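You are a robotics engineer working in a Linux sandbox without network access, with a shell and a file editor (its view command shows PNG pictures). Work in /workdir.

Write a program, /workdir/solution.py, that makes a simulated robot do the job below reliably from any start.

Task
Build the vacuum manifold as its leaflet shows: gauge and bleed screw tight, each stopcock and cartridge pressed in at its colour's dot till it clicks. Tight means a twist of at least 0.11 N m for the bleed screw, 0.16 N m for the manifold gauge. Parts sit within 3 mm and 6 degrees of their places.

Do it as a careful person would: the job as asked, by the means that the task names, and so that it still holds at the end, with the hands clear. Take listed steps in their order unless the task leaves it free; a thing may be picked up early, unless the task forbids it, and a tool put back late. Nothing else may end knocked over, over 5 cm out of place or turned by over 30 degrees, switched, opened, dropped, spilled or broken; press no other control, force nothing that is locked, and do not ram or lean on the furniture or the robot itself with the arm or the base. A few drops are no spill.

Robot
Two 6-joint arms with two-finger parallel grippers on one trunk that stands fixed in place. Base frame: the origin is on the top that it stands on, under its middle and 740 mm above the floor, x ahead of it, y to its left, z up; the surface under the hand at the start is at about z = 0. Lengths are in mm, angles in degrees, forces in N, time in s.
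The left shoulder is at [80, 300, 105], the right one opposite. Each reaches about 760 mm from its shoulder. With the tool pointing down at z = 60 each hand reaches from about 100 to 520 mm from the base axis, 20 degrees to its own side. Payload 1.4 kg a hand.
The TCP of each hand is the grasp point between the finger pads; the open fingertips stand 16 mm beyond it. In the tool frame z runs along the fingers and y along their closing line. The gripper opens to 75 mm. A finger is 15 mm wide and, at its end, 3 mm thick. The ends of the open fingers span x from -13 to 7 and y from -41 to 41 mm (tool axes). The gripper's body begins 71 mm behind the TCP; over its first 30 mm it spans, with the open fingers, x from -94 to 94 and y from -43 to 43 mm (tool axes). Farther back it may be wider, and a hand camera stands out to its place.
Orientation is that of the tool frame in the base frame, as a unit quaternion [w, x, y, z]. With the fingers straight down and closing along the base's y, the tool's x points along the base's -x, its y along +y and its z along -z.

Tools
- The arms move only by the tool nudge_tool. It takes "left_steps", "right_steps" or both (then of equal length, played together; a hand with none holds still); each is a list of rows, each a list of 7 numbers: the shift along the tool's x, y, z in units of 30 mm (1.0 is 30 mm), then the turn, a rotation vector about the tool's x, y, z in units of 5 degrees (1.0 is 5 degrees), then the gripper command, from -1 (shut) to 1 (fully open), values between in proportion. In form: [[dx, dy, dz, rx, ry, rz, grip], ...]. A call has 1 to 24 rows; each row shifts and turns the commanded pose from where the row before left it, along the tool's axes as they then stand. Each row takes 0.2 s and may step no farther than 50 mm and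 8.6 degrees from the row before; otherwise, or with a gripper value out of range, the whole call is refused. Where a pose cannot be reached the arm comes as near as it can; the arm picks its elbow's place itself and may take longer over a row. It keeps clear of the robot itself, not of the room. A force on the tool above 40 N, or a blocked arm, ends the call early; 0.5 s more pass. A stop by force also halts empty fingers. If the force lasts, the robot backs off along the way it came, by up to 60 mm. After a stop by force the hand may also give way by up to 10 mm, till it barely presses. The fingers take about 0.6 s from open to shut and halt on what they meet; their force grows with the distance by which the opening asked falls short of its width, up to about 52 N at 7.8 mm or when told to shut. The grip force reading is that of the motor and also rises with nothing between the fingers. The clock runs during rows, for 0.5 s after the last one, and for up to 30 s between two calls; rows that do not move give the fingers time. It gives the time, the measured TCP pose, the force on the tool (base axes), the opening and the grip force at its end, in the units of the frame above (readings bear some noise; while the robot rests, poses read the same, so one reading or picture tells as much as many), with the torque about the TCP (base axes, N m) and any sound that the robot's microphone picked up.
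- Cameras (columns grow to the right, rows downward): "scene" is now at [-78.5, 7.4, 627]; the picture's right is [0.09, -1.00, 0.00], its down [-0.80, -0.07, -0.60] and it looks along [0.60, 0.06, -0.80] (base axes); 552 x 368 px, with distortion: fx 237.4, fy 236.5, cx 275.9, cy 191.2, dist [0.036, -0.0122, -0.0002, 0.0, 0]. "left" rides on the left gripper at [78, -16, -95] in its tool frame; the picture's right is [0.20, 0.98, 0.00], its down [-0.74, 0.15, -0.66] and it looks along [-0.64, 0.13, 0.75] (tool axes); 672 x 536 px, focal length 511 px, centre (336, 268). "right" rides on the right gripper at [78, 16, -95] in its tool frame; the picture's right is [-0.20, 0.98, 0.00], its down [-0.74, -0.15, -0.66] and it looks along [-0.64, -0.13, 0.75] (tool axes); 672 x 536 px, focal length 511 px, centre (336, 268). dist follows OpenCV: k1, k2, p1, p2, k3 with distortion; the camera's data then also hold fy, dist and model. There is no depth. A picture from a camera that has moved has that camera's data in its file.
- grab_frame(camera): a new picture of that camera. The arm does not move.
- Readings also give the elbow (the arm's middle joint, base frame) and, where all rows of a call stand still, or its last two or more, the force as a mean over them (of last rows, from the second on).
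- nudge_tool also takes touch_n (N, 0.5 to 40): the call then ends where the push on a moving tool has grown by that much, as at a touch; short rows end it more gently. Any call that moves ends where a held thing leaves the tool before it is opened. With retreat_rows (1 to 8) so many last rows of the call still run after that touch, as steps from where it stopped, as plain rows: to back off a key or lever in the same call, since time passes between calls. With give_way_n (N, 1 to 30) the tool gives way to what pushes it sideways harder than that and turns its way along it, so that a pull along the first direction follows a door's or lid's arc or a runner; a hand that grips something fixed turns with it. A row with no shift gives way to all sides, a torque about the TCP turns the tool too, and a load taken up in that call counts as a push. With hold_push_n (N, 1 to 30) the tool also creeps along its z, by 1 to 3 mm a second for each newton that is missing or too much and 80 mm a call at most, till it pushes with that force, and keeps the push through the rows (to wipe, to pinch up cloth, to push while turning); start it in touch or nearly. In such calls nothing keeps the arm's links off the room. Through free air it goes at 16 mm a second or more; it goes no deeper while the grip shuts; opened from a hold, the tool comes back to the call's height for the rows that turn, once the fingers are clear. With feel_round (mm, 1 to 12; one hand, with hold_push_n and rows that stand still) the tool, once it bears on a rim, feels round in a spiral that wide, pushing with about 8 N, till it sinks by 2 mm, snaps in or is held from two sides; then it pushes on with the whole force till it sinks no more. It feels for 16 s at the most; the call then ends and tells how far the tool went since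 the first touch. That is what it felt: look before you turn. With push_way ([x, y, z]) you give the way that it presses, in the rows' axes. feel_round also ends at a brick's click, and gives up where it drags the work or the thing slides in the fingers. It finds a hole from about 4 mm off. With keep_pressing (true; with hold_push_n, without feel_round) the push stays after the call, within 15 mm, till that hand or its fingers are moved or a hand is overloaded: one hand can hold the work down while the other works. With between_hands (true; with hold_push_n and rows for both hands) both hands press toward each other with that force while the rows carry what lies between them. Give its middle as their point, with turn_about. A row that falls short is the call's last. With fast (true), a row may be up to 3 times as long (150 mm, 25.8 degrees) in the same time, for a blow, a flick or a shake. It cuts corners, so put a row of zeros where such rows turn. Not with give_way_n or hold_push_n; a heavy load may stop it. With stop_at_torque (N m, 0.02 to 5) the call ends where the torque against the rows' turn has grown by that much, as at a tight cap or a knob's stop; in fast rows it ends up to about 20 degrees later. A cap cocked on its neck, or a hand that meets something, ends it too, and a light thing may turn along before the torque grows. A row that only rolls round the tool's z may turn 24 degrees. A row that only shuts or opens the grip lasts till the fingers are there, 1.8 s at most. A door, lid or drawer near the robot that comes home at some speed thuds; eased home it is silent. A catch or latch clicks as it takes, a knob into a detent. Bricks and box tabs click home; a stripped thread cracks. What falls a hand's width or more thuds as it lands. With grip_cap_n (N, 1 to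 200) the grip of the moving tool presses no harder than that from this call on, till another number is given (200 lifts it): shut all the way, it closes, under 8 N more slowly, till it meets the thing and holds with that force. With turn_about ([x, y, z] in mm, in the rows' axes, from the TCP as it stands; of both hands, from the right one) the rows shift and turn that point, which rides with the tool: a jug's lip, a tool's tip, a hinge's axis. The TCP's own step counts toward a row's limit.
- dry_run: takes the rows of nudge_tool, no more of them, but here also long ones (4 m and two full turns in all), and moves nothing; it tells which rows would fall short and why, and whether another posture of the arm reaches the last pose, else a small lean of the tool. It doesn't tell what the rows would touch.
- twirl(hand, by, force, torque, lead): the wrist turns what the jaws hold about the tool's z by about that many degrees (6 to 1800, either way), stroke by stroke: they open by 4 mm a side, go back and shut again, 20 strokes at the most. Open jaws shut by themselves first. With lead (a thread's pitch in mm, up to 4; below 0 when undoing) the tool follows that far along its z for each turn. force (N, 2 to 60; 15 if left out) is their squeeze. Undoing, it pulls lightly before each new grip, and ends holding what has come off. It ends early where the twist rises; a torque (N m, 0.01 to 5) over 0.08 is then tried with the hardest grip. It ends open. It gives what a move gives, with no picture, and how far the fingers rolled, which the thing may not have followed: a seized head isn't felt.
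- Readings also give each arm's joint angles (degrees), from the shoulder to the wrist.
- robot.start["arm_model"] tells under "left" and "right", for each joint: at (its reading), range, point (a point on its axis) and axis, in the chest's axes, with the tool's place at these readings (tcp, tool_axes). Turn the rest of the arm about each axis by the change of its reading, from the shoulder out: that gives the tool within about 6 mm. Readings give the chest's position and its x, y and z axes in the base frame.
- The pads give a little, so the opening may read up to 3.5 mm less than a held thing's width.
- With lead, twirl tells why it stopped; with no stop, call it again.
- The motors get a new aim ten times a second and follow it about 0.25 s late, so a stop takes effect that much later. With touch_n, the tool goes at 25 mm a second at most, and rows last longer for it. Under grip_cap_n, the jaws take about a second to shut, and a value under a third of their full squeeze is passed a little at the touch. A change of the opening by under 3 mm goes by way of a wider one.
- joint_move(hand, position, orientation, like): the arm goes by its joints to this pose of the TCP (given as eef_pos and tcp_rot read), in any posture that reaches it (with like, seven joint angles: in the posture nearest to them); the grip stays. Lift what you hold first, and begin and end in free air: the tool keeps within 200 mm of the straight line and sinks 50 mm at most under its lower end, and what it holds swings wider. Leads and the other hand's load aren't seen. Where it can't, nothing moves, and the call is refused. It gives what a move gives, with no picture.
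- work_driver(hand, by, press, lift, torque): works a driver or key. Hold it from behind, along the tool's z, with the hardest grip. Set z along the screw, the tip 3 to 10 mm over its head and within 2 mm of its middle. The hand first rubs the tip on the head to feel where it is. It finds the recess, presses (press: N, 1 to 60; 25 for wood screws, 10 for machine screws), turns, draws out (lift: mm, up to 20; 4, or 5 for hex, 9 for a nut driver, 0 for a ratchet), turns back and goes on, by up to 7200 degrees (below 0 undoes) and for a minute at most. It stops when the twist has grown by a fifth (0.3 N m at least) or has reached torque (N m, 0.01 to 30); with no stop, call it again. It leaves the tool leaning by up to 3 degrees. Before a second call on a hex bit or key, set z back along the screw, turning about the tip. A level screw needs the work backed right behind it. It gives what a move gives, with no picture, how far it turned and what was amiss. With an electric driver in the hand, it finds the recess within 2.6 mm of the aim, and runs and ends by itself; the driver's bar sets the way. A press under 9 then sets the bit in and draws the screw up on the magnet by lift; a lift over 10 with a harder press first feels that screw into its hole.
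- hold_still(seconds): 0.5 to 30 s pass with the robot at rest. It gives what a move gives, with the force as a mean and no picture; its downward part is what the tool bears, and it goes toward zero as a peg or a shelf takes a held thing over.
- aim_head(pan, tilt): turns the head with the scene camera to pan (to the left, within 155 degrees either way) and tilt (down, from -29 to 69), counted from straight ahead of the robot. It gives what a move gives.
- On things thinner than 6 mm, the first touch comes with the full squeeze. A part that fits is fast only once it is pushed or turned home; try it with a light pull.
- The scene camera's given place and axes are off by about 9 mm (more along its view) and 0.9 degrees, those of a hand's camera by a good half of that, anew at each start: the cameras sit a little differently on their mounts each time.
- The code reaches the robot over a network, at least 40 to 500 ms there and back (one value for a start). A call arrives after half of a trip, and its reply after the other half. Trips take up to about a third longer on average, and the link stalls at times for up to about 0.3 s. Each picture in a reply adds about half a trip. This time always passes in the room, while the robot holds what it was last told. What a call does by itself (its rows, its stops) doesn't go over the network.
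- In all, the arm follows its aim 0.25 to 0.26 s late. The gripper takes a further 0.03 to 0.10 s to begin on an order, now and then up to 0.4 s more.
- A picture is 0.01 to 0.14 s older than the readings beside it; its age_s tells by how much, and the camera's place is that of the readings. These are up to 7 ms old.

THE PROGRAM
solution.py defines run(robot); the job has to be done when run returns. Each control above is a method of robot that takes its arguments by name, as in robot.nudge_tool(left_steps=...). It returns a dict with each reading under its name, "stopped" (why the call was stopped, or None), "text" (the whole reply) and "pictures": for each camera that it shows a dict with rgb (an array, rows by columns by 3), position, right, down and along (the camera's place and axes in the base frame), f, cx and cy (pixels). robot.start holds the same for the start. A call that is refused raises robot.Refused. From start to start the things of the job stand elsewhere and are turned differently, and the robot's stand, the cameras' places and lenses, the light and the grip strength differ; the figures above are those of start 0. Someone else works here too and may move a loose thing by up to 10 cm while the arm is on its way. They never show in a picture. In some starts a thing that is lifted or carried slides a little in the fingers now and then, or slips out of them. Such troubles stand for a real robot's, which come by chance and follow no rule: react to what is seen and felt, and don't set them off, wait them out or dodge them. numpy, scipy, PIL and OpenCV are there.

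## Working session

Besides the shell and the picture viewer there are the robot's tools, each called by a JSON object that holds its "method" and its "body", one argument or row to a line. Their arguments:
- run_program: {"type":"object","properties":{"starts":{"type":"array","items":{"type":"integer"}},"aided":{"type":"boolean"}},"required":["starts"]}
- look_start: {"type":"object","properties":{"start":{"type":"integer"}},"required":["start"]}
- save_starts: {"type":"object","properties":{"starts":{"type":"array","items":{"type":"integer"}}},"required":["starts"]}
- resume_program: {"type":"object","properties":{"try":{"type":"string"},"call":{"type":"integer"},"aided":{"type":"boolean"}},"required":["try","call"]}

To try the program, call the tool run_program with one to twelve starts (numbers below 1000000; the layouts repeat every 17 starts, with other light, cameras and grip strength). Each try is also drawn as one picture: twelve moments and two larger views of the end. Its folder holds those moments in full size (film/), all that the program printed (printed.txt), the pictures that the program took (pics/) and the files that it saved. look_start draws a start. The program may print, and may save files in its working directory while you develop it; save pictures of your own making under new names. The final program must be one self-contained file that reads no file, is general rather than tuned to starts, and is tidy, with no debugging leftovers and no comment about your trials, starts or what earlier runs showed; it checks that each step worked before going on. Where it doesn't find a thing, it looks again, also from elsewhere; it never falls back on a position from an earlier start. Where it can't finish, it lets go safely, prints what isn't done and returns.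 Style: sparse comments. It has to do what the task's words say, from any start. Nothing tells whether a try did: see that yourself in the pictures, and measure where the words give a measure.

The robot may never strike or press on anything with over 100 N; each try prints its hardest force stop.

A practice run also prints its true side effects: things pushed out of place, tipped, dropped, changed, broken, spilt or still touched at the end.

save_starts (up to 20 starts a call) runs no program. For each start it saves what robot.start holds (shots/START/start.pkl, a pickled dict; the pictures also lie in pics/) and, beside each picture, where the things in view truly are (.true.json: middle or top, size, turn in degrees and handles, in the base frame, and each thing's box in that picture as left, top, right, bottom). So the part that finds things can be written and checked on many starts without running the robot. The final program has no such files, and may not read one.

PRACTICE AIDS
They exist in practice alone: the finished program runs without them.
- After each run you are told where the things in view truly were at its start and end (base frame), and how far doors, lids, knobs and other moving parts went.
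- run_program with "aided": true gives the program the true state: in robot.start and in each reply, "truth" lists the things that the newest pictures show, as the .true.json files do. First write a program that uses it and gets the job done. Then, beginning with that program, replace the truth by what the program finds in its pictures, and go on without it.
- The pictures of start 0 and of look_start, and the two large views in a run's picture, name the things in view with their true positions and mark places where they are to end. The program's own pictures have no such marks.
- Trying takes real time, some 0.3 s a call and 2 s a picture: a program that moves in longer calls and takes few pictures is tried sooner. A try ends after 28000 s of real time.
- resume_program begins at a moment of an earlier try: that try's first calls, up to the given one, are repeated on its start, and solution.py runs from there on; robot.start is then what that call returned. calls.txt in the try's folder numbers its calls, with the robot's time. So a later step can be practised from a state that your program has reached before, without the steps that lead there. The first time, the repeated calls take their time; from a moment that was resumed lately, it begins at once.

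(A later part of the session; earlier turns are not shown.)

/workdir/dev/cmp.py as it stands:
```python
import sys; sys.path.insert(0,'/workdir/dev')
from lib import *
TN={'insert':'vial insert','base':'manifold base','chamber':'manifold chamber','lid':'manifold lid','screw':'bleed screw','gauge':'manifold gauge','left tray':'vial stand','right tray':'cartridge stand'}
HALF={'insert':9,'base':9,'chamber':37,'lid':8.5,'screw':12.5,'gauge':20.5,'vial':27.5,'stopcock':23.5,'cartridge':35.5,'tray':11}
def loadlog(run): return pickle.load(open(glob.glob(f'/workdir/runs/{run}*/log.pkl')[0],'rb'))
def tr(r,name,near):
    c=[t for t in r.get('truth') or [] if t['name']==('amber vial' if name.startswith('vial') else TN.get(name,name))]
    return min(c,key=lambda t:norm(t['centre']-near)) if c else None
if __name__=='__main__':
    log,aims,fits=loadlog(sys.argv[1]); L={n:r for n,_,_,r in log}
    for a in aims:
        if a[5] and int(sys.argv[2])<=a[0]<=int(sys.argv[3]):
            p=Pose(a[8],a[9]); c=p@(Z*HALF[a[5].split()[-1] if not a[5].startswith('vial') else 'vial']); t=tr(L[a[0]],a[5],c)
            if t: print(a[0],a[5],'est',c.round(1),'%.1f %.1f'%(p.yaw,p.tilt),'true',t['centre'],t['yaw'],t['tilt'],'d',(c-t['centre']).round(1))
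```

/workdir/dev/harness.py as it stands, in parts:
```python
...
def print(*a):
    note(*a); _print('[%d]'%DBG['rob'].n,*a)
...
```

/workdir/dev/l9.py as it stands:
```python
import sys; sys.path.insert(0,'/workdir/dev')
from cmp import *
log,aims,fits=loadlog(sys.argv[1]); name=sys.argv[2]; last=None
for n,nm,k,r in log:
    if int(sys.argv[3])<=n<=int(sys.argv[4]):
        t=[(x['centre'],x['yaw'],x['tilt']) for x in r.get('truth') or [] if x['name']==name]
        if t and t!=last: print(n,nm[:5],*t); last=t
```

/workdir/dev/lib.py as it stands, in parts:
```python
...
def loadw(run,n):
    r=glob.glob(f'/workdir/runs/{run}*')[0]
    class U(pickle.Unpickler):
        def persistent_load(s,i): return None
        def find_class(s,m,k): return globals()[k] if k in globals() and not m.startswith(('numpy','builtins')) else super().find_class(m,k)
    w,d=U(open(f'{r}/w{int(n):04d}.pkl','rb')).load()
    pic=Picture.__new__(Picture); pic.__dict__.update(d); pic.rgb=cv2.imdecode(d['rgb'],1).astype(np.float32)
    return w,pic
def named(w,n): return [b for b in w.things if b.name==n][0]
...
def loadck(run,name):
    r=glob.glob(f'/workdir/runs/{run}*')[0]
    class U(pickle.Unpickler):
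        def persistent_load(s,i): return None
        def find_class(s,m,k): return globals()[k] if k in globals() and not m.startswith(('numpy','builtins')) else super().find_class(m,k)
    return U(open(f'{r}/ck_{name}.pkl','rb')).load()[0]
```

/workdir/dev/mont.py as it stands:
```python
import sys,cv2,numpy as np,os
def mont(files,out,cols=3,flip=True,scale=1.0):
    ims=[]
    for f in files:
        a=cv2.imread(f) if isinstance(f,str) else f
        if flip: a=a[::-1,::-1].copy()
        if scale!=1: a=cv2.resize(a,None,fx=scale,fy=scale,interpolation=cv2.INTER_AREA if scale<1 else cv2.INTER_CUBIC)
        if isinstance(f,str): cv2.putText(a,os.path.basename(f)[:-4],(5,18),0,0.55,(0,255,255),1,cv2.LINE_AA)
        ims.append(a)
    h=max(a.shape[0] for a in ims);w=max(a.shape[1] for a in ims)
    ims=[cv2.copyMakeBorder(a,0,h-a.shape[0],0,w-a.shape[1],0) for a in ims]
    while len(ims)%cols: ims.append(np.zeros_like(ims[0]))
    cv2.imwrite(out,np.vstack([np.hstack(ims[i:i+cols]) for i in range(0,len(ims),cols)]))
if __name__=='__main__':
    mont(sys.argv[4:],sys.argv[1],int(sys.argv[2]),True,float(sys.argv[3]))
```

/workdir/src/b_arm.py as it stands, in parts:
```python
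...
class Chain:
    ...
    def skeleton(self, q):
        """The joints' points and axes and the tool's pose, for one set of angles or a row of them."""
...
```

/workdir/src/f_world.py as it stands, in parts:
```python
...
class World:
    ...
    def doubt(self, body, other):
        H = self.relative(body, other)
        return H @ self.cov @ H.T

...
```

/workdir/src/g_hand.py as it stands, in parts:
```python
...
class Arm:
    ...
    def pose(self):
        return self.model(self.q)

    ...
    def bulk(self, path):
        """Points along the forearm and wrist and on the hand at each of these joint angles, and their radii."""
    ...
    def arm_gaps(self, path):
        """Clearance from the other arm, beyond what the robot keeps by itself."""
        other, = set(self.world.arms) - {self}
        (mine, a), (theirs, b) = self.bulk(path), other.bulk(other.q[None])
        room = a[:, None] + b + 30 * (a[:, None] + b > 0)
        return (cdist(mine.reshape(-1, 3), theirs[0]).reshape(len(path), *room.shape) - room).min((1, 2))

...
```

{"method": "run_program", "body": {
  "starts": [17,18,19,20,21,24,25,27,29,30,31,32],
  "aided": true
}}

```text
start 17: the program ran to its end; ended at 1721 s after 670 calls; force stops 0; side effects: none; picture: runs/019_start17/film.png
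truly, at the start (base frame, mm): manifold base middle [305.0, -50.0, 9.0], turned -85.0 degrees; vial insert middle [210.0, -82.0, 9.0], turned -96.0 degrees; amber vial middle [286.0, 241.0, 32.0], turned -87.0 degrees; amber vial middle [289.0, 189.0, 32.0], turned -87.0 degrees; amber vial middle [334.0, 244.0, 32.0], turned -87.0 degrees; amber vial middle [336.0, 192.0, 32.0], turned -87.0 degrees; manifold chamber middle [515.0, 83.0, 37.0], turned -86.0 degrees; manifold lid middle [428.0, 7.0, 9.0], turned -89.0 degrees; bleed screw middle [222.0, 238.0, 26.0], turned -87.0 degrees; manifold gauge middle [225.0, 186.0, 33.0], turned -87.0 degrees; red stopcock middle [375.0, -288.0, 31.0], turned -114.0 degrees; yellow stopcock middle [295.0, -251.0, 31.0], turned -114.0 degrees; green stopcock middle [415.0, -306.0, 31.0], turned -114.0 degrees; blue stopcock middle [335.0, -270.0, 31.0], turned -114.0 degrees; red cartridge middle [319.0, -315.0, 40.0], turned -114.0 degrees; yellow cartridge middle [399.0, -351.0, 40.0], turned -114.0 degrees
truly, at the end (base frame, mm): manifold base middle [305.0, -51.0, 9.0], turned -85.0 degrees; vial insert middle [302.0, -5.0, 20.0], turned -86.0 degrees; amber vial middle [305.0, -58.0, 39.0], turned -126.0 degrees; amber vial middle [297.0, 48.0, 39.0], turned -155.0 degrees; manifold chamber middle [305.0, -51.0, 48.0], turned -86.0 degrees; manifold lid middle [305.0, -51.0, 87.0], turned -86.0 degrees; bleed screw middle [309.0, -100.0, 99.0], turned -66.0 degrees; manifold gauge middle [312.0, -149.0, 107.0], turned -146.0 degrees; red stopcock middle [293.0, 47.0, 98.0], turned -85.0 degrees; yellow stopcock middle [296.0, 11.0, 98.0], turned -86.0 degrees; green stopcock middle [298.0, -25.0, 98.0], turned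 -85.0 degrees; blue stopcock middle [301.0, -61.0, 98.0], turned -85.0 degrees; red cartridge middle [297.0, 47.0, 148.0], turned -55.0 degrees; yellow cartridge middle [300.0, 12.0, 148.0], turned -35.0 degrees; green cartridge middle [303.0, -24.0, 148.0], turned -25.0 degrees; blue cartridge middle [306.0, -60.0, 148.0], turned -24.0 degrees
[207] the chamber cannot be made out in the hand; trying again
[670] all done

start 18: the program ran to its end; ended at 1811 s after 864 calls; force stops 0; side effects: none; picture: runs/019_start18/film.png
truly, at the start (base frame, mm): manifold base middle [295.0, -52.0, 9.0], turned -91.0 degrees; vial insert middle [185.0, -59.0, 9.0], turned -79.0 degrees; amber vial middle [280.0, 239.0, 32.0], turned -126.0 degrees; amber vial middle [250.0, 197.0, 32.0], turned -126.0 degrees; amber vial middle [319.0, 211.0, 32.0], turned -126.0 degrees; amber vial middle [289.0, 169.0, 32.0], turned -126.0 degrees; manifold chamber middle [499.0, -116.0, 37.0], turned -91.0 degrees; manifold lid middle [395.0, -51.0, 9.0], turned -86.0 degrees; bleed screw middle [228.0, 276.0, 26.0], turned -126.0 degrees; manifold gauge middle [198.0, 234.0, 33.0], turned -126.0 degrees; red stopcock middle [345.0, -290.0, 31.0], turned -102.0 degrees; yellow stopcock middle [259.0, -271.0, 31.0], turned -102.0 degrees; green stopcock middle [387.0, -299.0, 31.0], turned -102.0 degrees; blue stopcock middle [302.0, -280.0, 31.0], turned -102.0 degrees; red cartridge middle [296.0, -328.0, 40.0], turned -102.0 degrees; yellow cartridge middle [382.0, -347.0, 40.0], turned -102.0 degrees
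truly, at the end (base frame, mm): manifold base middle [295.0, -52.0, 9.0], turned -91.0 degrees; vial insert middle [295.0, -6.0, 20.0], turned -91.0 degrees; amber vial middle [294.0, -60.0, 39.0], turned -151.0 degrees; manifold chamber middle [295.0, -52.0, 48.0], turned -91.0 degrees; manifold lid middle [295.0, -52.0, 87.0], turned -91.0 degrees; bleed screw middle [294.0, -101.0, 99.0], turned 139.0 degrees; manifold gauge middle [293.0, -150.0, 107.0], turned 119.0 degrees; red stopcock middle [292.0, 47.0, 98.0], turned -90.0 degrees; yellow stopcock middle [291.0, 12.0, 98.0], turned -103.0 degrees; green stopcock middle [291.0, -25.0, 98.0], turned -91.0 degrees; blue stopcock middle [290.0, -61.0, 98.0], turned -92.0 degrees; red cartridge middle [296.0, 47.0, 148.0], turned -30.0 degrees; yellow cartridge middle [296.0, 11.0, 148.0], turned -2.0 degrees; green cartridge middle [295.0, -25.0, 148.0], turned 29.0 degrees; blue cartridge middle [295.0, -61.0, 148.0], turned -3.0 degrees; cartridge stand middle [322.0, -309.0, 14.0], turned -102.0 degrees
[172] the chamber is not where it was; trying again
[177] the chamber has been moved by 57 mm
[359] the screw is not tight; trying again
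[690] the yellow cartridge does not go in; trying again
[840] the blue cartridge does not go in; trying again
[864] all done

start 19: the program ran to its end; ended at 1026 s after 428 calls; force stops 0; side effects: none; picture: runs/019_start19/film.png
truly, at the start (base frame, mm): manifold base middle [260.0, 24.0, 9.0], turned -91.0 degrees; vial insert middle [159.0, -46.0, 9.0], turned -71.0 degrees; amber vial middle [302.0, 333.0, 32.0], turned -88.0 degrees; amber vial middle [304.0, 281.0, 32.0], turned -88.0 degrees; amber vial middle [350.0, 335.0, 32.0], turned -88.0 degrees; amber vial middle [352.0, 283.0, 32.0], turned -88.0 degrees; manifold chamber middle [460.0, 10.0, 37.0], turned -87.0 degrees; manifold lid middle [367.0, 80.0, 9.0], turned -85.0 degrees; bleed screw middle [238.0, 331.0, 26.0], turned -88.0 degrees; manifold gauge middle [240.0, 279.0, 33.0], turned -88.0 degrees; red stopcock middle [270.0, -219.0, 31.0], turned -110.0 degrees; yellow stopcock middle [187.0, -189.0, 31.0], turned -110.0 degrees; green stopcock middle [311.0, -234.0, 31.0], turned -110.0 degrees; blue stopcock middle [228.0, -204.0, 31.0], turned -110.0 degrees; red cartridge middle [216.0, -251.0, 40.0], turned -110.0 degrees; yellow cartridge middle [299.0, -281.0, 40.0], turned -110.0 degrees
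truly, at the end (base frame, mm): manifold base middle [260.0, 24.0, 9.0], turned -91.0 degrees; vial insert middle [262.0, 69.0, 20.0], turned -91.0 degrees; manifold chamber middle [260.0, 24.0, 48.0], turned -91.0 degrees; manifold lid middle [260.0, 23.0, 87.0], turned -92.0 degrees; manifold gauge middle [257.0, -74.0, 107.0], turned 175.0 degrees; yellow stopcock middle [187.0, -189.0, 31.0], turned -110.0 degrees; green stopcock middle [311.0, -234.0, 31.0], turned -110.0 degrees; blue stopcock middle [228.0, -204.0, 31.0], turned -110.0 degrees; red cartridge middle [216.0, -251.0, 40.0], turned -110.0 degrees; yellow cartridge middle [299.0, -281.0, 40.0], turned -110.0 degrees; green cartridge middle [175.0, -236.0, 40.0], turned -110.0 degrees; blue cartridge middle [258.0, -266.0, 40.0], turned -110.0 degrees; cartridge stand middle [245.0, -236.0, 14.0], turned -110.0 degrees; filter paper carton middle [510.0, -315.0, 14.0], turned -100.0 degrees; pipette tip case middle [650.0, -310.0, 30.0], turned -86.0 degrees
[424] the left arm fell short; trying again
[425] ENDED Blocked('the left arm fell short')

start 20: the program ran to its end; ended at 1537 s after 670 calls; force stops 0; side effects: none; picture: runs/019_start20/film.png
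truly, at the start (base frame, mm): manifold base middle [297.0, 13.0, 9.0], turned -89.0 degrees; vial insert middle [170.0, -12.0, 9.0], turned -85.0 degrees; amber vial middle [330.0, 324.0, 32.0], turned -63.0 degrees; amber vial middle [354.0, 277.0, 32.0], turned -63.0 degrees; amber vial middle [373.0, 345.0, 32.0], turned -63.0 degrees; amber vial middle [397.0, 299.0, 32.0], turned -63.0 degrees; manifold chamber middle [504.0, 15.0, 37.0], turned -87.0 degrees; manifold lid middle [405.0, 11.0, 9.0], turned -98.0 degrees; bleed screw middle [273.0, 295.0, 26.0], turned -63.0 degrees; manifold gauge middle [297.0, 248.0, 33.0], turned -63.0 degrees; red stopcock middle [317.0, -232.0, 31.0], turned -75.0 degrees; yellow stopcock middle [232.0, -255.0, 31.0], turned -75.0 degrees; green stopcock middle [359.0, -221.0, 31.0], turned -75.0 degrees; blue stopcock middle [274.0, -244.0, 31.0], turned -75.0 degrees; red cartridge middle [291.0, -289.0, 40.0], turned -75.0 degrees; yellow cartridge middle [376.0, -266.0, 40.0], turned -75.0 degrees
truly, at the end (base frame, mm): manifold base middle [297.0, 13.0, 9.0], turned -89.0 degrees; vial insert middle [297.0, 58.0, 20.0], turned -90.0 degrees; amber vial middle [296.0, 40.0, 39.0], turned -179.0 degrees; amber vial middle [296.0, 4.0, 39.0], turned -147.0 degrees; amber vial middle [296.0, 112.0, 39.0], turned -18.0 degrees; amber vial middle [297.0, 76.0, 39.0], turned -149.0 degrees; manifold chamber middle [297.0, 13.0, 48.0], turned -89.0 degrees; manifold lid middle [297.0, 13.0, 87.0], turned -90.0 degrees; bleed screw middle [297.0, -36.0, 99.0], turned -59.0 degrees; manifold gauge middle [298.0, -85.0, 107.0], turned -109.0 degrees; red stopcock middle [292.0, 111.0, 98.0], turned -89.0 degrees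; yellow stopcock middle [292.0, 76.0, 98.0], turned -91.0 degrees; green stopcock middle [292.0, 40.0, 98.0], turned -90.0 degrees; blue stopcock middle [292.0, 3.0, 98.0], turned -89.0 degrees; red cartridge middle [296.0, 112.0, 148.0], turned -10.0 degrees; yellow cartridge middle [296.0, 76.0, 148.0], turned 3.0 degrees
[670] all done

start 21: the program ran to its end; ended at 1418 s after 631 calls; force stops 0; side effects: none; picture: runs/019_start21/film.png
truly, at the start (base frame, mm): manifold base middle [305.0, -53.0, 9.0], turned -87.0 degrees; vial insert middle [197.0, -2.0, 9.0], turned -93.0 degrees; amber vial middle [358.0, 229.0, 32.0], turned -85.0 degrees; amber vial middle [362.0, 177.0, 32.0], turned -85.0 degrees; amber vial middle [406.0, 232.0, 32.0], turned -85.0 degrees; amber vial middle [410.0, 181.0, 32.0], turned -85.0 degrees; manifold chamber middle [520.0, -112.0, 37.0], turned -93.0 degrees; manifold lid middle [412.0, -8.0, 9.0], turned -93.0 degrees; bleed screw middle [294.0, 223.0, 26.0], turned -85.0 degrees; manifold gauge middle [299.0, 172.0, 33.0], turned -85.0 degrees; red stopcock middle [331.0, -252.0, 31.0], turned -75.0 degrees; yellow stopcock middle [246.0, -275.0, 31.0], turned -75.0 degrees; green stopcock middle [373.0, -240.0, 31.0], turned -75.0 degrees; blue stopcock middle [288.0, -263.0, 31.0], turned -75.0 degrees; red cartridge middle [305.0, -309.0, 40.0], turned -75.0 degrees; yellow cartridge middle [390.0, -285.0, 40.0], turned -75.0 degrees
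truly, at the end (base frame, mm): manifold base middle [305.0, -53.0, 9.0], turned -87.0 degrees; vial insert middle [303.0, -8.0, 20.0], turned -87.0 degrees; amber vial middle [301.0, 10.0, 39.0], turned -157.0 degrees; manifold chamber middle [305.0, -53.0, 48.0], turned -87.0 degrees; manifold lid middle [305.0, -54.0, 87.0], turned -87.0 degrees; bleed screw middle [307.0, -103.0, 99.0], turned -67.0 degrees; manifold gauge middle [310.0, -152.0, 107.0], turned -116.0 degrees; red stopcock middle [295.0, 45.0, 98.0], turned -87.0 degrees; yellow stopcock middle [297.0, 9.0, 98.0], turned -85.0 degrees; green stopcock middle [299.0, -27.0, 98.0], turned -87.0 degrees; blue stopcock middle [301.0, -63.0, 98.0], turned -87.0 degrees; red cartridge middle [299.0, 45.0, 148.0], turned -17.0 degrees; yellow cartridge middle [301.0, 9.0, 148.0], turned 15.0 degrees; green cartridge middle [303.0, -27.0, 148.0], turned 43.0 degrees; blue cartridge middle [305.0, -63.0, 148.0], turned 13.0 degrees; cartridge stand middle [320.0, -280.0, 14.0], turned -75.0 degrees
[631] all done

start 24: the program ran to its end; ended at 1781 s after 817 calls; force stops 0; side effects: none; picture: runs/019_start24/film.png
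truly, at the start (base frame, mm): manifold base middle [314.0, -4.0, 9.0], turned -91.0 degrees; vial insert middle [189.0, 33.0, 9.0], turned -81.0 degrees; amber vial middle [385.0, 273.0, 32.0], turned -104.0 degrees; amber vial middle [372.0, 223.0, 32.0], turned -104.0 degrees; amber vial middle [431.0, 261.0, 32.0], turned -104.0 degrees; amber vial middle [418.0, 211.0, 32.0], turned -104.0 degrees; manifold chamber middle [506.0, 3.0, 37.0], turned -80.0 degrees; manifold lid middle [412.0, -8.0, 9.0], turned -91.0 degrees; bleed screw middle [323.0, 289.0, 26.0], turned -104.0 degrees; manifold gauge middle [310.0, 239.0, 33.0], turned -104.0 degrees; red stopcock middle [292.0, -275.0, 31.0], turned -55.0 degrees; yellow stopcock middle [220.0, -326.0, 31.0], turned -55.0 degrees; green stopcock middle [328.0, -249.0, 31.0], turned -55.0 degrees; blue stopcock middle [256.0, -300.0, 31.0], turned -55.0 degrees; red cartridge middle [287.0, -337.0, 40.0], turned -55.0 degrees; yellow cartridge middle [359.0, -286.0, 40.0], turned -55.0 degrees
truly, at the end (base frame, mm): manifold base middle [315.0, -3.0, 9.0], turned -91.0 degrees; vial insert middle [316.0, 42.0, 20.0], turned -91.0 degrees; amber vial middle [315.0, 23.0, 39.0], turned 179.0 degrees; amber vial middle [314.0, -13.0, 39.0], turned -141.0 degrees; amber vial middle [317.0, 97.0, 39.0], turned -51.0 degrees; amber vial middle [315.0, 59.0, 39.0], turned 179.0 degrees; manifold chamber middle [315.0, -3.0, 48.0], turned -91.0 degrees; manifold lid middle [315.0, -3.0, 87.0], turned -91.0 degrees; bleed screw middle [314.0, -52.0, 99.0], turned 138.0 degrees; manifold gauge middle [313.0, -101.0, 107.0], turned -141.0 degrees; red stopcock middle [313.0, 96.0, 98.0], turned -91.0 degrees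; yellow stopcock middle [312.0, 60.0, 98.0], turned -92.0 degrees; green stopcock middle [311.0, 24.0, 98.0], turned -92.0 degrees; blue stopcock middle [310.0, -12.0, 98.0], turned -91.0 degrees; red cartridge middle [317.0, 96.0, 148.0], turned -12.0 degrees; yellow cartridge middle [317.0, 60.0, 148.0], turned 8.0 degrees
[351] the screw is not tight; trying again
[713] the green cartridge does not go in; trying again
[817] all done

start 25: the program ran to its end; ended at 1666 s after 651 calls; force stops 0; side effects: none; picture: runs/019_start25/film.png
truly, at the start (base frame, mm): manifold base middle [300.0, -24.0, 9.0], turned -91.0 degrees; vial insert middle [182.0, -5.0, 9.0], turned -62.0 degrees; amber vial middle [258.0, 247.0, 32.0], turned -79.0 degrees; amber vial middle [268.0, 196.0, 32.0], turned -79.0 degrees; amber vial middle [305.0, 256.0, 32.0], turned -79.0 degrees; amber vial middle [315.0, 205.0, 32.0], turned -79.0 degrees; manifold chamber middle [517.0, -30.0, 37.0], turned -92.0 degrees; manifold lid middle [411.0, -3.0, 9.0], turned -87.0 degrees; bleed screw middle [195.0, 234.0, 26.0], turned -79.0 degrees; manifold gauge middle [205.0, 183.0, 33.0], turned -79.0 degrees; red stopcock middle [339.0, -227.0, 31.0], turned -107.0 degrees; yellow stopcock middle [255.0, -200.0, 31.0], turned -107.0 degrees; green stopcock middle [381.0, -240.0, 31.0], turned -107.0 degrees; blue stopcock middle [297.0, -213.0, 31.0], turned -107.0 degrees; red cartridge middle [287.0, -261.0, 40.0], turned -107.0 degrees; yellow cartridge middle [371.0, -287.0, 40.0], turned -107.0 degrees
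truly, at the end (base frame, mm): manifold base middle [300.0, -24.0, 9.0], turned -91.0 degrees; vial insert middle [301.0, 21.0, 20.0], turned -91.0 degrees; amber vial middle [300.0, -33.0, 39.0], turned -111.0 degrees; amber vial middle [302.0, 75.0, 39.0], turned -161.0 degrees; manifold chamber middle [300.0, -24.0, 48.0], turned -91.0 degrees; manifold lid middle [300.0, -23.0, 87.0], turned -91.0 degrees; bleed screw middle [298.0, -72.0, 99.0], turned -21.0 degrees; manifold gauge middle [297.0, -121.0, 107.0], turned -152.0 degrees; red stopcock middle [298.0, 76.0, 98.0], turned -91.0 degrees; yellow stopcock middle [297.0, 40.0, 98.0], turned -91.0 degrees; green stopcock middle [296.0, 4.0, 98.0], turned -91.0 degrees; blue stopcock middle [295.0, -32.0, 98.0], turned -91.0 degrees; red cartridge middle [302.0, 76.0, 148.0], turned -42.0 degrees; yellow cartridge middle [301.0, 40.0, 148.0], turned -21.0 degrees; green cartridge middle [300.0, 4.0, 148.0], turned -1.0 degrees; blue cartridge middle [300.0, -33.0, 148.0], turned -21.0 degrees
[177] the chamber is not where it was; trying again
[182] the chamber has been moved by 99 mm
[651] all done

start 27: the program ran to its end; ended at 1484 s after 655 calls; force stops 0; side effects: none; picture: runs/019_start27/film.png
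truly, at the start (base frame, mm): manifold base middle [253.0, 30.0, 9.0], turned -88.0 degrees; vial insert middle [139.0, -48.0, 9.0], turned -80.0 degrees; amber vial middle [275.0, 324.0, 32.0], turned -53.0 degrees; amber vial middle [306.0, 283.0, 32.0], turned -53.0 degrees; amber vial middle [313.0, 353.0, 32.0], turned -53.0 degrees; amber vial middle [344.0, 312.0, 32.0], turned -53.0 degrees; manifold chamber middle [459.0, -77.0, 37.0], turned -90.0 degrees; manifold lid middle [361.0, 33.0, 9.0], turned -92.0 degrees; bleed screw middle [224.0, 285.0, 26.0], turned -53.0 degrees; manifold gauge middle [256.0, 244.0, 33.0], turned -53.0 degrees; red stopcock middle [312.0, -174.0, 31.0], turned -105.0 degrees; yellow stopcock middle [227.0, -151.0, 31.0], turned -105.0 degrees; green stopcock middle [354.0, -185.0, 31.0], turned -105.0 degrees; blue stopcock middle [269.0, -162.0, 31.0], turned -105.0 degrees; red cartridge middle [261.0, -210.0, 40.0], turned -105.0 degrees; yellow cartridge middle [347.0, -232.0, 40.0], turned -105.0 degrees
truly, at the end (base frame, mm): manifold base middle [253.0, 30.0, 9.0], turned -88.0 degrees; vial insert middle [252.0, 76.0, 20.0], turned -88.0 degrees; amber vial middle [252.0, 57.0, 39.0], turned -179.0 degrees; amber vial middle [254.0, 22.0, 39.0], turned -78.0 degrees; amber vial middle [250.0, 130.0, 39.0], turned -168.0 degrees; amber vial middle [251.0, 93.0, 39.0], turned -148.0 degrees; manifold chamber middle [253.0, 31.0, 48.0], turned -88.0 degrees; manifold lid middle [252.0, 31.0, 87.0], turned -88.0 degrees; bleed screw middle [254.0, -18.0, 99.0], turned -58.0 degrees; manifold gauge middle [255.0, -67.0, 107.0], turned -139.0 degrees; red stopcock middle [245.0, 130.0, 98.0], turned -88.0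 degrees; yellow stopcock middle [246.0, 94.0, 98.0], turned -91.0 degrees; green stopcock middle [247.0, 58.0, 98.0], turned -89.0 degrees; blue stopcock middle [248.0, 22.0, 98.0], turned -88.0 degrees; red cartridge middle [250.0, 130.0, 148.0], turned -39.0 degrees; yellow cartridge middle [251.0, 94.0, 148.0], turned -29.0 degrees
[157] the vial 4 does not sit in its place; trying again
[452] no clear way for the right arm; trying again
[655] all done

start 29: the program ran to its end; ended at 1585 s after 711 calls; force stops 0; side effects: none; picture: runs/019_start29/film.png
truly, at the start (base frame, mm): manifold base middle [297.0, -34.0, 9.0], turned -90.0 degrees; vial insert middle [191.0, 19.0, 9.0], turned -106.0 degrees; amber vial middle [410.0, 227.0, 32.0], turned -118.0 degrees; amber vial middle [386.0, 181.0, 32.0], turned -118.0 degrees; amber vial middle [452.0, 205.0, 32.0], turned -118.0 degrees; amber vial middle [428.0, 159.0, 32.0], turned -118.0 degrees; manifold chamber middle [515.0, -19.0, 37.0], turned -82.0 degrees; manifold lid middle [412.0, -13.0, 9.0], turned -96.0 degrees; bleed screw middle [353.0, 257.0, 26.0], turned -118.0 degrees; manifold gauge middle [329.0, 211.0, 33.0], turned -118.0 degrees; red stopcock middle [342.0, -275.0, 31.0], turned -102.0 degrees; yellow stopcock middle [256.0, -256.0, 31.0], turned -102.0 degrees; green stopcock middle [385.0, -284.0, 31.0], turned -102.0 degrees; blue stopcock middle [299.0, -266.0, 31.0], turned -102.0 degrees; red cartridge middle [293.0, -313.0, 40.0], turned -102.0 degrees; yellow cartridge middle [379.0, -332.0, 40.0], turned -102.0 degrees
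truly, at the end (base frame, mm): manifold base middle [297.0, -34.0, 9.0], turned -90.0 degrees; vial insert middle [297.0, 10.0, 20.0], turned -91.0 degrees; amber vial middle [298.0, 64.0, 39.0], turned 150.0 degrees; manifold chamber middle [297.0, -34.0, 48.0], turned -90.0 degrees; manifold lid middle [297.0, -35.0, 87.0], turned -90.0 degrees; bleed screw middle [297.0, -84.0, 99.0], turned 139.0 degrees; manifold gauge middle [297.0, -133.0, 107.0], turned -161.0 degrees; red stopcock middle [293.0, 64.0, 98.0], turned -90.0 degrees; yellow stopcock middle [293.0, 29.0, 98.0], turned -91.0 degrees; green stopcock middle [293.0, -8.0, 98.0], turned -90.0 degrees; blue stopcock middle [292.0, -44.0, 98.0], turned -91.0 degrees; red cartridge middle [297.0, 64.0, 148.0], turned -30.0 degrees; yellow cartridge middle [297.0, 28.0, 148.0], turned 0.0 degrees; green cartridge middle [297.0, -7.0, 148.0], turned 29.0 degrees; blue cartridge middle [297.0, -43.0, 148.0], turned -1.0 degrees; cartridge stand middle [320.0, -295.0, 14.0], turned -102.0 degrees
[367] the screw is not tight; trying again
[711] all done

start 30: the program ran to its end; ended at 1495 s after 672 calls; force stops 0; side effects: none; picture: runs/019_start30/film.png
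truly, at the start (base frame, mm): manifold base middle [260.0, 33.0, 9.0], turned -85.0 degrees; vial insert middle [168.0, 56.0, 9.0], turned -87.0 degrees; amber vial middle [330.0, 267.0, 32.0], turned -96.0 degrees; amber vial middle [325.0, 215.0, 32.0], turned -96.0 degrees; amber vial middle [378.0, 262.0, 32.0], turned -96.0 degrees; amber vial middle [373.0, 210.0, 32.0], turned -96.0 degrees; manifold chamber middle [473.0, 59.0, 37.0], turned -94.0 degrees; manifold lid middle [369.0, 35.0, 9.0], turned -91.0 degrees; bleed screw middle [267.0, 273.0, 26.0], turned -96.0 degrees; manifold gauge middle [261.0, 221.0, 33.0], turned -96.0 degrees; red stopcock middle [267.0, -205.0, 31.0], turned -129.0 degrees; yellow stopcock middle [199.0, -149.0, 31.0], turned -129.0 degrees; green stopcock middle [301.0, -232.0, 31.0], turned -129.0 degrees; blue stopcock middle [233.0, -177.0, 31.0], turned -129.0 degrees; red cartridge middle [206.0, -217.0, 40.0], turned -129.0 degrees; yellow cartridge middle [274.0, -272.0, 40.0], turned -129.0 degrees
truly, at the end (base frame, mm): manifold base middle [260.0, 33.0, 9.0], turned -85.0 degrees; vial insert middle [257.0, 79.0, 20.0], turned -85.0 degrees; amber vial middle [259.0, 61.0, 39.0], turned -175.0 degrees; amber vial middle [260.0, 25.0, 39.0], turned -145.0 degrees; amber vial middle [255.0, 96.0, 39.0], turned -155.0 degrees; manifold chamber middle [260.0, 33.0, 48.0], turned -86.0 degrees; manifold lid middle [260.0, 34.0, 87.0], turned -86.0 degrees; bleed screw middle [263.0, -15.0, 99.0], turned 154.0 degrees; manifold gauge middle [267.0, -64.0, 107.0], turned -156.0 degrees; red stopcock middle [248.0, 132.0, 98.0], turned -85.0 degrees; yellow stopcock middle [250.0, 96.0, 98.0], turned -85.0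 degrees; green stopcock middle [253.0, 60.0, 98.0], turned -86.0 degrees; blue stopcock middle [256.0, 24.0, 98.0], turned -86.0 degrees; red cartridge middle [252.0, 133.0, 148.0], turned -15.0 degrees; yellow cartridge middle [255.0, 97.0, 148.0], turned -26.0 degrees; green cartridge middle [258.0, 61.0, 148.0], turned 174.0 degrees
[641] the blue cartridge does not go in; trying again
[672] all done

start 31: the program ran to its end; ended at 505 s after 235 calls; force stops 0; side effects: none; picture: runs/019_start31/film.png
truly, at the start (base frame, mm): manifold base middle [303.0, -18.0, 9.0], turned -89.0 degrees; vial insert middle [192.0, -106.0, 9.0], turned -88.0 degrees; amber vial middle [277.0, 264.0, 32.0], turned -56.0 degrees; amber vial middle [306.0, 221.0, 32.0], turned -56.0 degrees; amber vial middle [317.0, 291.0, 32.0], turned -56.0 degrees; amber vial middle [346.0, 247.0, 32.0], turned -56.0 degrees; manifold chamber middle [510.0, 6.0, 37.0], turned -88.0 degrees; manifold lid middle [427.0, -51.0, 9.0], turned -90.0 degrees; bleed screw middle [224.0, 228.0, 26.0], turned -56.0 degrees; manifold gauge middle [253.0, 185.0, 33.0], turned -56.0 degrees; red stopcock middle [350.0, -273.0, 31.0], turned -102.0 degrees; yellow stopcock middle [264.0, -254.0, 31.0], turned -102.0 degrees; green stopcock middle [393.0, -282.0, 31.0], turned -102.0 degrees; blue stopcock middle [307.0, -263.0, 31.0], turned -102.0 degrees; red cartridge middle [301.0, -311.0, 40.0], turned -102.0 degrees; yellow cartridge middle [387.0, -330.0, 40.0], turned -102.0 degrees
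truly, at the end (base frame, mm): manifold base middle [303.0, -18.0, 9.0], turned -89.0 degrees; vial insert middle [302.0, 27.0, 20.0], turned -89.0 degrees; manifold chamber middle [303.0, -18.0, 48.0], turned -89.0 degrees; manifold lid middle [302.0, -17.0, 87.0], turned -90.0 degrees; bleed screw middle [224.0, 228.0, 26.0], turned -56.0 degrees; manifold gauge middle [253.0, 185.0, 34.0], turned -56.0 degrees; red stopcock middle [350.0, -273.0, 31.0], turned -102.0 degrees; yellow stopcock middle [264.0, -254.0, 31.0], turned -102.0 degrees; green stopcock middle [393.0, -282.0, 31.0], turned -102.0 degrees; blue stopcock middle [307.0, -263.0, 31.0], turned -102.0 degrees; yellow cartridge middle [387.0, -330.0, 40.0], turned -102.0 degrees; green cartridge middle [258.0, -302.0, 40.0], turned -102.0 degrees; blue cartridge middle [344.0, -321.0, 40.0], turned -102.0 degrees; vial stand middle [285.0, 238.0, 11.0], turned -56.0 degrees; white wiper roller middle [406.0, 387.0, 33.0], turned -90.0 degrees; spacer tube middle [345.0, 405.0, 19.0], turned -90.0 degrees
[41] the insert is not where it was; trying again
[46] the insert has been moved by 59 mm
[179] the chamber is not where it was; trying again
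[187] the chamber is not where it was; trying again
[232] ENDED Dropped('the lid slipped out of the right hand')

start 32: the program ran to its end; ended at 1438 s after 648 calls; force stops 0; side effects: none; picture: runs/019_start32/film.png
truly, at the start (base frame, mm): manifold base middle [259.0, 24.0, 9.0], turned -90.0 degrees; vial insert middle [137.0, 26.0, 9.0], turned -107.0 degrees; amber vial middle [292.0, 283.0, 32.0], turned -98.0 degrees; amber vial middle [284.0, 231.0, 32.0], turned -98.0 degrees; amber vial middle [339.0, 276.0, 32.0], turned -98.0 degrees; amber vial middle [332.0, 225.0, 32.0], turned -98.0 degrees; manifold chamber middle [457.0, 30.0, 37.0], turned -96.0 degrees; manifold lid middle [354.0, 21.0, 9.0], turned -89.0 degrees; bleed screw middle [228.0, 292.0, 26.0], turned -98.0 degrees; manifold gauge middle [221.0, 240.0, 33.0], turned -98.0 degrees; red stopcock middle [284.0, -192.0, 31.0], turned -110.0 degrees; yellow stopcock middle [201.0, -162.0, 31.0], turned -110.0 degrees; green stopcock middle [325.0, -207.0, 31.0], turned -110.0 degrees; blue stopcock middle [242.0, -177.0, 31.0], turned -110.0 degrees; red cartridge middle [230.0, -224.0, 40.0], turned -110.0 degrees; yellow cartridge middle [313.0, -253.0, 40.0], turned -110.0 degrees
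truly, at the end (base frame, mm): manifold base middle [259.0, 24.0, 9.0], turned -90.0 degrees; vial insert middle [259.0, 69.0, 20.0], turned -90.0 degrees; amber vial middle [260.0, 50.0, 39.0], turned 180.0 degrees; amber vial middle [258.0, 15.0, 39.0], turned -150.0 degrees; amber vial middle [259.0, 86.0, 39.0], turned -160.0 degrees; manifold chamber middle [259.0, 24.0, 48.0], turned -91.0 degrees; manifold lid middle [259.0, 24.0, 87.0], turned -91.0 degrees; bleed screw middle [258.0, -25.0, 99.0], turned 149.0 degrees; manifold gauge middle [257.0, -74.0, 107.0], turned 179.0 degrees; red stopcock middle [256.0, 123.0, 98.0], turned -87.0 degrees; yellow stopcock middle [255.0, 87.0, 98.0], turned -92.0 degrees; green stopcock middle [255.0, 51.0, 98.0], turned -91.0 degrees; blue stopcock middle [254.0, 15.0, 98.0], turned -90.0 degrees; red cartridge middle [260.0, 123.0, 148.0], turned -114.0 degrees; yellow cartridge middle [260.0, 87.0, 148.0], turned -29.0 degrees; green cartridge middle [259.0, 51.0, 148.0], turned -150.0 degrees
[580] the green cartridge is not where it was; trying again
[648] all done
```

```bash
cd /workdir; grep -B6 -A2 "fell short; try" runs/019_start19/notes.txt | cut -c1-210; grep "out of reach" runs/019*/notes.txt | cut -c1-40,110-230; for s in 18 24 29; do echo "--- $s"; awk '/== screw/,/== gauge/' runs/019_start$s/notes.txt | grep -E "wrench|stroke|twist|hold|torque grew" | sed 's/<nudge_tool> stopped//; s/: the torque.*//' | awk '/stroke/{s++; printf "s"; next} /hold/{h++; if(h%8!=1) next} {printf "%s;", $0}' | sed 's/  */ /g'; echo; done
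```

```text
  [416] <nudge_tool> heard: snap
  [416] pressed 13 [ 1.6 -2.8 -3.7 -0.9 -0.8  0.4] [-0.4, -0.4, 12.1] heard: snap
  [420] left at [ 0.1 -0.3  0.3 -0.1 -0.1  0.2] True
== yellow stopcock call 420 2225s cpu 194
  [421] plan left cost 59 [-0.  -6.4 44.7] [ 0.   0.5 -0.9]
  [424] <nudge_tool> left hand out of reach, approached as far as the arm can: row 19 (row 19: the arm would meet the other arm; short by 11.0 mm and 0.0 degrees)
  [424] the left arm fell short; trying again
  [425] <nudge_tool> left hand out of reach, approached as far as the arm can: row 1 (row 1: the arm would meet the other arm; short by 4.0 mm and 1.0 degrees)
  [425] ~~~~~~^^^^
runs/019_start19/notes.txt:  [424] <nudg 19 (row 19: the arm would meet the other arm; short by 11.0 mm and 0.0 degrees)
runs/019_start19/notes.txt:  [425] <nudg 1 (row 1: the arm would meet the other arm; short by 4.0 mm and 1.0 degrees)
--- 18
 [267] wrench right 0 23.6;ssssssssss [310] in row 17 (right hand);s [314] twist -4.8 -4.1 [0.04, -0.02, 0.04] ; [315] hold 2.8 [0.05, 0.08, 0.04] ; [323] hold 2.5 [0.31, 0.05, 0.0] ; [331] hold 2.7 [0.27, -0.08, 0.05] ; [339] hold 2.4 [0.26, -0.05, 0.0] ; [347] hold 2.5 [0.24, -0.07, -0.01] ; [355] hold 2.3 [0.14, -0.04, 0.03] ; [369] wrench right 0 23.6;ss [380] in row 5 (right hand);s [384] in row 10 (right hand); [384] twist -30.0 -30.0 [-0.02, 0.01, -0.05] ;
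--- 24
 [263] wrench right 0 25.8;sssssssss [302] in row 19 (right hand);s [306] twist -1.4 -0.6 [0.06, 0.0, 0.06] ; [307] hold 2.8 [0.08, 0.0, 0.05] ; [315] hold 2.8 [0.12, -0.01, 0.06] ; [323] hold 2.5 [0.28, -0.05, 0.03] ; [331] hold 2.2 [0.29, -0.13, 0.04] ; [339] hold 2.4 [0.07, -0.05, 0.04] ; [347] hold 1.6 [0.14, -0.1, 0.04] ; [361] wrench right 0 25.8;sss [376] in row 4 (right hand);s [380] in row 11 (right hand); [380] twist -26.3 -26.3 [-0.03, -0.02, 0.0] ;
--- 29
 [267] wrench right 0 24.2;ssssssssssss [318] in row 12 (right hand);s [322] twist -1.9 -0.8 [0.0, -0.01, 0.03] ; [323] hold 2.5 [0.06, -0.07, 0.04] ; [331] hold 2.1 [0.21, 0.04, 0.02] ; [339] hold 2.0 [0.28, -0.02, 0.01] ; [347] hold 1.9 [0.3, -0.1, 0.02] ; [355] hold 1.9 [0.39, -0.09, 0.04] ; [363] hold 2.0 [0.12, -0.05, 0.03] ; [378] wrench right 0 24.2; [381] in row 14 (right hand);s [385] in row 9 (right hand); [385] twist -28.8 -28.8 [-0.05, -0.03, 0.01] ;
```

```bash
cd /workdir; cat > dev/m4.py <<'E'
import sys; sys.path.insert(0,'/workdir/dev')
from lib import *
job=loadck('019_start19','end'); L,R=job.left,job.right
print(L.q,R.q,L.pose.p,R.pose.p,L.arm_gaps(L.q[None]))
jl,_,tl=L.chain.skeleton(L.q); jr,_,tr=R.chain.skeleton(R.q)
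print(jl.round(),jr.round(),sep='\n')
mine,a=L.bulk(L.q[None]); mine=mine[0]
for n,(p,q) in dict(foot=(jr[0]*[1,1,0],jr[1]),upper=(jr[1],jr[2]),fore=(jr[2],jr[3]),w1=(jr[3],jr[4])).items():
    d=cdist(mine,np.linspace(p,q,12)).min(1)-a; print(n,d.min().round(),mine[d.argmin()].round(),a[d.argmin()])
E
python dev/m4.py; echo; awk '/== yellow stopcock/,/== green stopcock/' runs/019_start18/notes.txt | cut -c1-150; python dev/l9.py 019_start18 'yellow stopcock' 480 620 | tail -12
```

```text
[ 79.02  44.    44.79  74.98 112.4   56.2 ] [ -0.07 -14.02  95.91  72.73  88.28   4.61] [ 177.99 -181.35  111.51] [ 308.8  -295.27  214.64] [3.66]
[[  60.  300.   64.]
 [  64.  280.  105.]
 [  99.  100.  295.]
 [ 145. -139.  360.]
 [ 157. -196.  300.]
 [ 164. -166.  258.]]
[[  60. -300.   64.]
 [  80. -300.  105.]
 [  16. -300.  361.]
 [ 250. -300.  455.]
 [ 318. -300.  405.]
 [ 297. -299.  357.]]
foot 117.0 [ 128. -224.  179.] 0.0
upper 100.0 [ 128. -224.  179.] 0.0
fore 116.0 [ 157. -196.  300.] 35.0
w1 172.0 [ 153. -177.  320.] 35.0

== yellow stopcock call 497 2556s cpu 221
  [498] plan right cost 26 [-0.  -5.6 45.5] [ 0.   0.3 -0.9]
  [498] route 58 -0.1
  [504] before grip [ 0.2 -0.9 -0.9 -0.3 -0.   0.1]
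  [507] in hand [ 0.1 -0.9 -1.4  0.2 -0.2  0.9] 12.6
  [507] route 87 2.5
  [513] hover [ 0.2 -0.3 23.5 -0.6  0.4 -0.7] [1.0, 0.4, 0.3] 
  [514] down [-0.4 -0.8 17.4  0.5 -0.5  0. ] [1.3, 1.3, 1.4] 
  [516] <nudge_tool> heard: snap
  [516] pressed 13 [ 0.3 -3.1 -1.3 -0.4 -0.2  0.2] [-0.6, -0.7, 12.3] heard: snap
  [520] left at [ -0.   -0.2   0.1  -0.2  -0.1 -12.3] True
== green stopcock call 520 2647s cpu 233
506 nudge ([258.0, -271.0, 63.0], -102.0, 0)
508 nudge ([296.0, 16.0, 139.0], -104.0, 1)
509 joint ([295.0, 16.0, 139.0], -104.0, 1)
511 nudge ([292.0, 11.0, 129.0], -103.0, 2)
512 nudge ([292.0, 12.0, 121.0], -104.0, 0)
514 nudge ([291.0, 13.0, 115.0], -103.0, 2)
515 nudge ([291.0, 13.0, 99.0], -103.0, 1)
516 nudge ([291.0, 13.0, 98.0], -103.0, 1)
518 nudge ([291.0, 13.0, 98.0], -103.0, 0)
568 nudge ([291.0, 12.0, 98.0], -103.0, 0)
597 nudge ([291.0, 13.0, 98.0], -103.0, 0)
599 nudge ([291.0, 12.0, 98.0], -103.0, 0)
```

```bash
cd /workdir; cat dev/z.py | head -30; cat > dev/m5.py <<'E'
import sys; sys.path.insert(0,'/workdir/dev')
from lib import *
for f in sorted(glob.glob('runs/019_start18/w05[012]*.pkl'))[:11]:
    n=int(f[-8:-4]); w,pic=loadw('019_start18',n); b=named(w,'yellow stopcock'); print(n,b.pose.p.round(),round(b.pose.yaw,1),np.sqrt(np.diag(w.doubt(b,b.parent))).round(1))
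E
python dev/m5.py; python dev/z.py 'yellow stopcock' 019_start18 507 510 513 520
```

```text
"""z.py NAME RUN n n RUN n : zoom on a body, refit with present code"""
import sys; sys.path.insert(0,'/workdir/dev')
from lib import *
def zoom(w,pic,b,fit,text,size=420,half=None):
    pic.pose=pic.camera.pose
    uv=pic.project(fit.pose@b.shape.skin); c=(uv.min(0)+uv.max(0))/2; h=half or max((uv.max(0)-uv.min(0)).max()/2+14,30); k=size/2/h
    M=np.array([[k,0,size/2-k*c[0]],[0,k,size/2-k*c[1]]])
    a=cv2.warpAffine((255*(pic.rgb/255)**.65).astype(np.uint8)[:,:,::-1],M,(size,size),flags=cv2.INTER_CUBIC)
    e=fit.edges; ok=getattr(fit,'seen',None)
    if ok is None or len(ok)!=e.n: ok=np.zeros(e.n,bool)
    for p,o in zip(e.uv,ok): cv2.circle(a,tuple(((M@[*p,1])*4).astype(int)),7,(0,255,0) if o else (0,0,255),-1,cv2.LINE_AA,2)
    a=a[::-1,::-1].copy(); cv2.putText(a,text,(4,16),0,.5,(0,255,255),1,cv2.LINE_AA); return a
if __name__=='__main__':
    ims=[]
    for a in sys.argv[1:]:
        if '_' in a: run=a; continue
        if not a.isdigit(): name=a; continue
        w,pic=loadw(run,a); b=named(w,name); f=w.fit(pic,[b])
        ims.append(zoom(w,pic,b,f,'%s %s %.2f n%d/%d s%.0f'%(run[-6:],a,f.share,f.count,f.edges.n,f.surprise)))
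    mont(ims,'/workdir/v/a.png',min(4,len(ims)),False,1)
501 [ 265. -269.    7.] -102.2 [0.3 0.3 0.1 0.5 0.5 2. ]
503 [ 265. -269.    7.] -101.2 [0.2 0.2 0.1 0.2 0.4 0.3]
507 [ 264. -269.   39.] -101.0 [1.  0.4 0.6 0.4 1.1 5. ]
510 [299.  18. 116.] -90.4 [0.6 0.2 0.4 0.2 0.6 0.4]
513 [296.  14.  97.] -90.7 [0.5 0.2 0.4 0.2 0.5 0.3]
520 [296.  14.  74.] -90.5 [0.4 0.4 0.4 0.4 0.4 5. ]
521 [296.  14.  74.] -102.8 [0.3 0.2 0.3 0.2 0.3 0.3]
524 [296.  14.  74.] -102.8 [0.3 0.2 0.3 0.2 0.3 0.3]
526 [296.  14.  74.] -102.8 [0.3 0.2 0.3 0.2 0.3 0.3]
```

View /workdir/v/a.png

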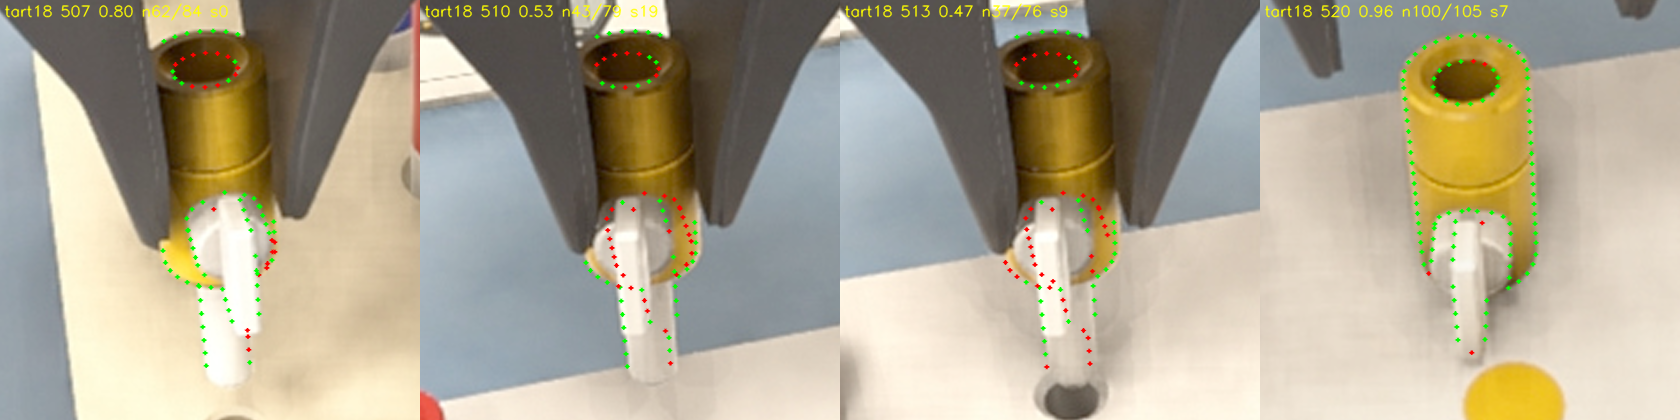

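```bash
cd /workdir; for p in "24 green" "30 blue" "18 blue"; do set -- $p; echo "--- $p"; awk "/== $2 cartridge/{f=1;next} /^==/{f=0} f" runs/019_start$1/notes.txt | grep -v "snap$" | cut -c1-75 | awk '/plan|before|in hand|BAD|trying|left at/{print; next} /down/{d++; if(d<3||d>7) print}' | head -16; done; for r in runs/019*; do echo -n "${r: -2}: "; awk '/^==/{if(n)printf "%d ",d; n=1; d=0} /\] down/{d++} END{print d}' $r/notes.txt; done
```

```text
--- 24 green
  [633] plan right cost 23 [-5.6  0.  56.5] [ 0.3  0.  -0.9]
  [642] before grip [ 0.3  0.4 -0.2  0.   0.3 -0.1]
  [645] in hand [ 0.3  0.  -0.2  0.3  0.4 -0.1] 18.1
  [655] down [-0.4  0.4  7.7  1.1 -0.5  0.3] [0.3, 0.5, 1.0] 
  [665] down [ 0.   0.4  7.3  1.2 -0.3 -0.2] [1.8, 0.4, 2.0] 
  [713] the green cartridge does not go in; trying again
  [725] pic 725 right tray 0.89 n110 s34 BAD
  [726] down [-0.1 -0.1  7.2  0.6 -0.4 -0.2] [1.8, 1.0, 2.4] 
  [733] left at [ 0.1 -0.1  0.4 -0.3  0.1  0. ] True
--- 30 blue
  [579] plan right cost 22 [ 1.4 -5.4 56.5] [-0.1  0.3 -0.9]
  [585] before grip [ 0.1 -0.4 -0.1 -0.1 -0.2 -0.1]
  [588] in hand [-0.3  1.4 -1.6 -1.9 -0.1  0.1] 17.8
  [599] down [-0.4 -0.2  7.2  0.7 -0.3 -0.1] [1.2, 0.9, 2.1] 
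  [607] down [-0.5 -0.3  7.7  1.  -0.4 -0.1] [1.4, 0.7, 1.7] 
  [641] the blue cartridge does not go in; trying again
  [654] down [ 0.1 -0.1  7.   0.9 -0.5 -0. ] [0.8, 1.2, 0.7] 
  [661] down [-0.2  0.1  6.5  1.  -0.1 -0.3] [1.0, 1.0, 1.5] 
  [668] left at [-0.1  0.5 -0.   0.3  0.1 -0. ] True
--- 18 blue
  [772] plan right cost 19 [-0.  -5.6 56.5] [ 0.   0.3 -0.9]
  [778] before grip [-0.2 -0.7  0.  -0.1  0.4  0.2]
  [781] in hand [ 0.   0.2 -0.5 -1.2  0.4  0.2] 18.4
  [790] down [ 0.2 -0.2  7.5  0.9 -0.4 -0. ] [1.1, 0.3, 1.4] 
  [800] down [ 0.8 -0.1  7.   1.  -0.3 -0.2] [1.2, 1.0, 2.5] 
  [840] the blue cartridge does not go in; trying again
  [853] down [ 0.6 -0.   7.   0.6 -0.1  0. ] [1.2, 0.2, 1.9] 
  [860] left at [ 0.2  0.3  0.3  0.2  0.1 -0. ] True
17: 1 1 1 1 1 4 1 1 1 1 1 1 1 1 1 2 1
18: 1 1 1 1 1 1 1 1 1 1 1 1 1 3 8 5 8
19: 1 1 1 1 1 1 1 1 1 1 0 0
20: 1 1 1 1 1 1 1 1 1 1 1 1 1 1 1 2 1
21: 1 1 1 1 1 1 1 1 1 1 1 1 1 1 1 1 1
24: 1 1 1 1 1 1 1 1 1 1 1 1 1 1 1 8 6
25: 1 1 1 1 1 1 1 1 1 1 1 1 1 2 2 1 2
27: 1 1 1 1 2 1 1 1 1 1 1 1 1 1 1 4 1
29: 1 1 1 1 1 1 1 1 1 1 1 1 1 1 3 2 1
30: 1 1 1 1 1 1 1 1 1 1 1 1 1 1 1 1 9
31: 1 1 1 1 1 1 0 0
32: 1 1 1 1 1 1 1 1 1 1 1 1 1 1 1 1 1
```

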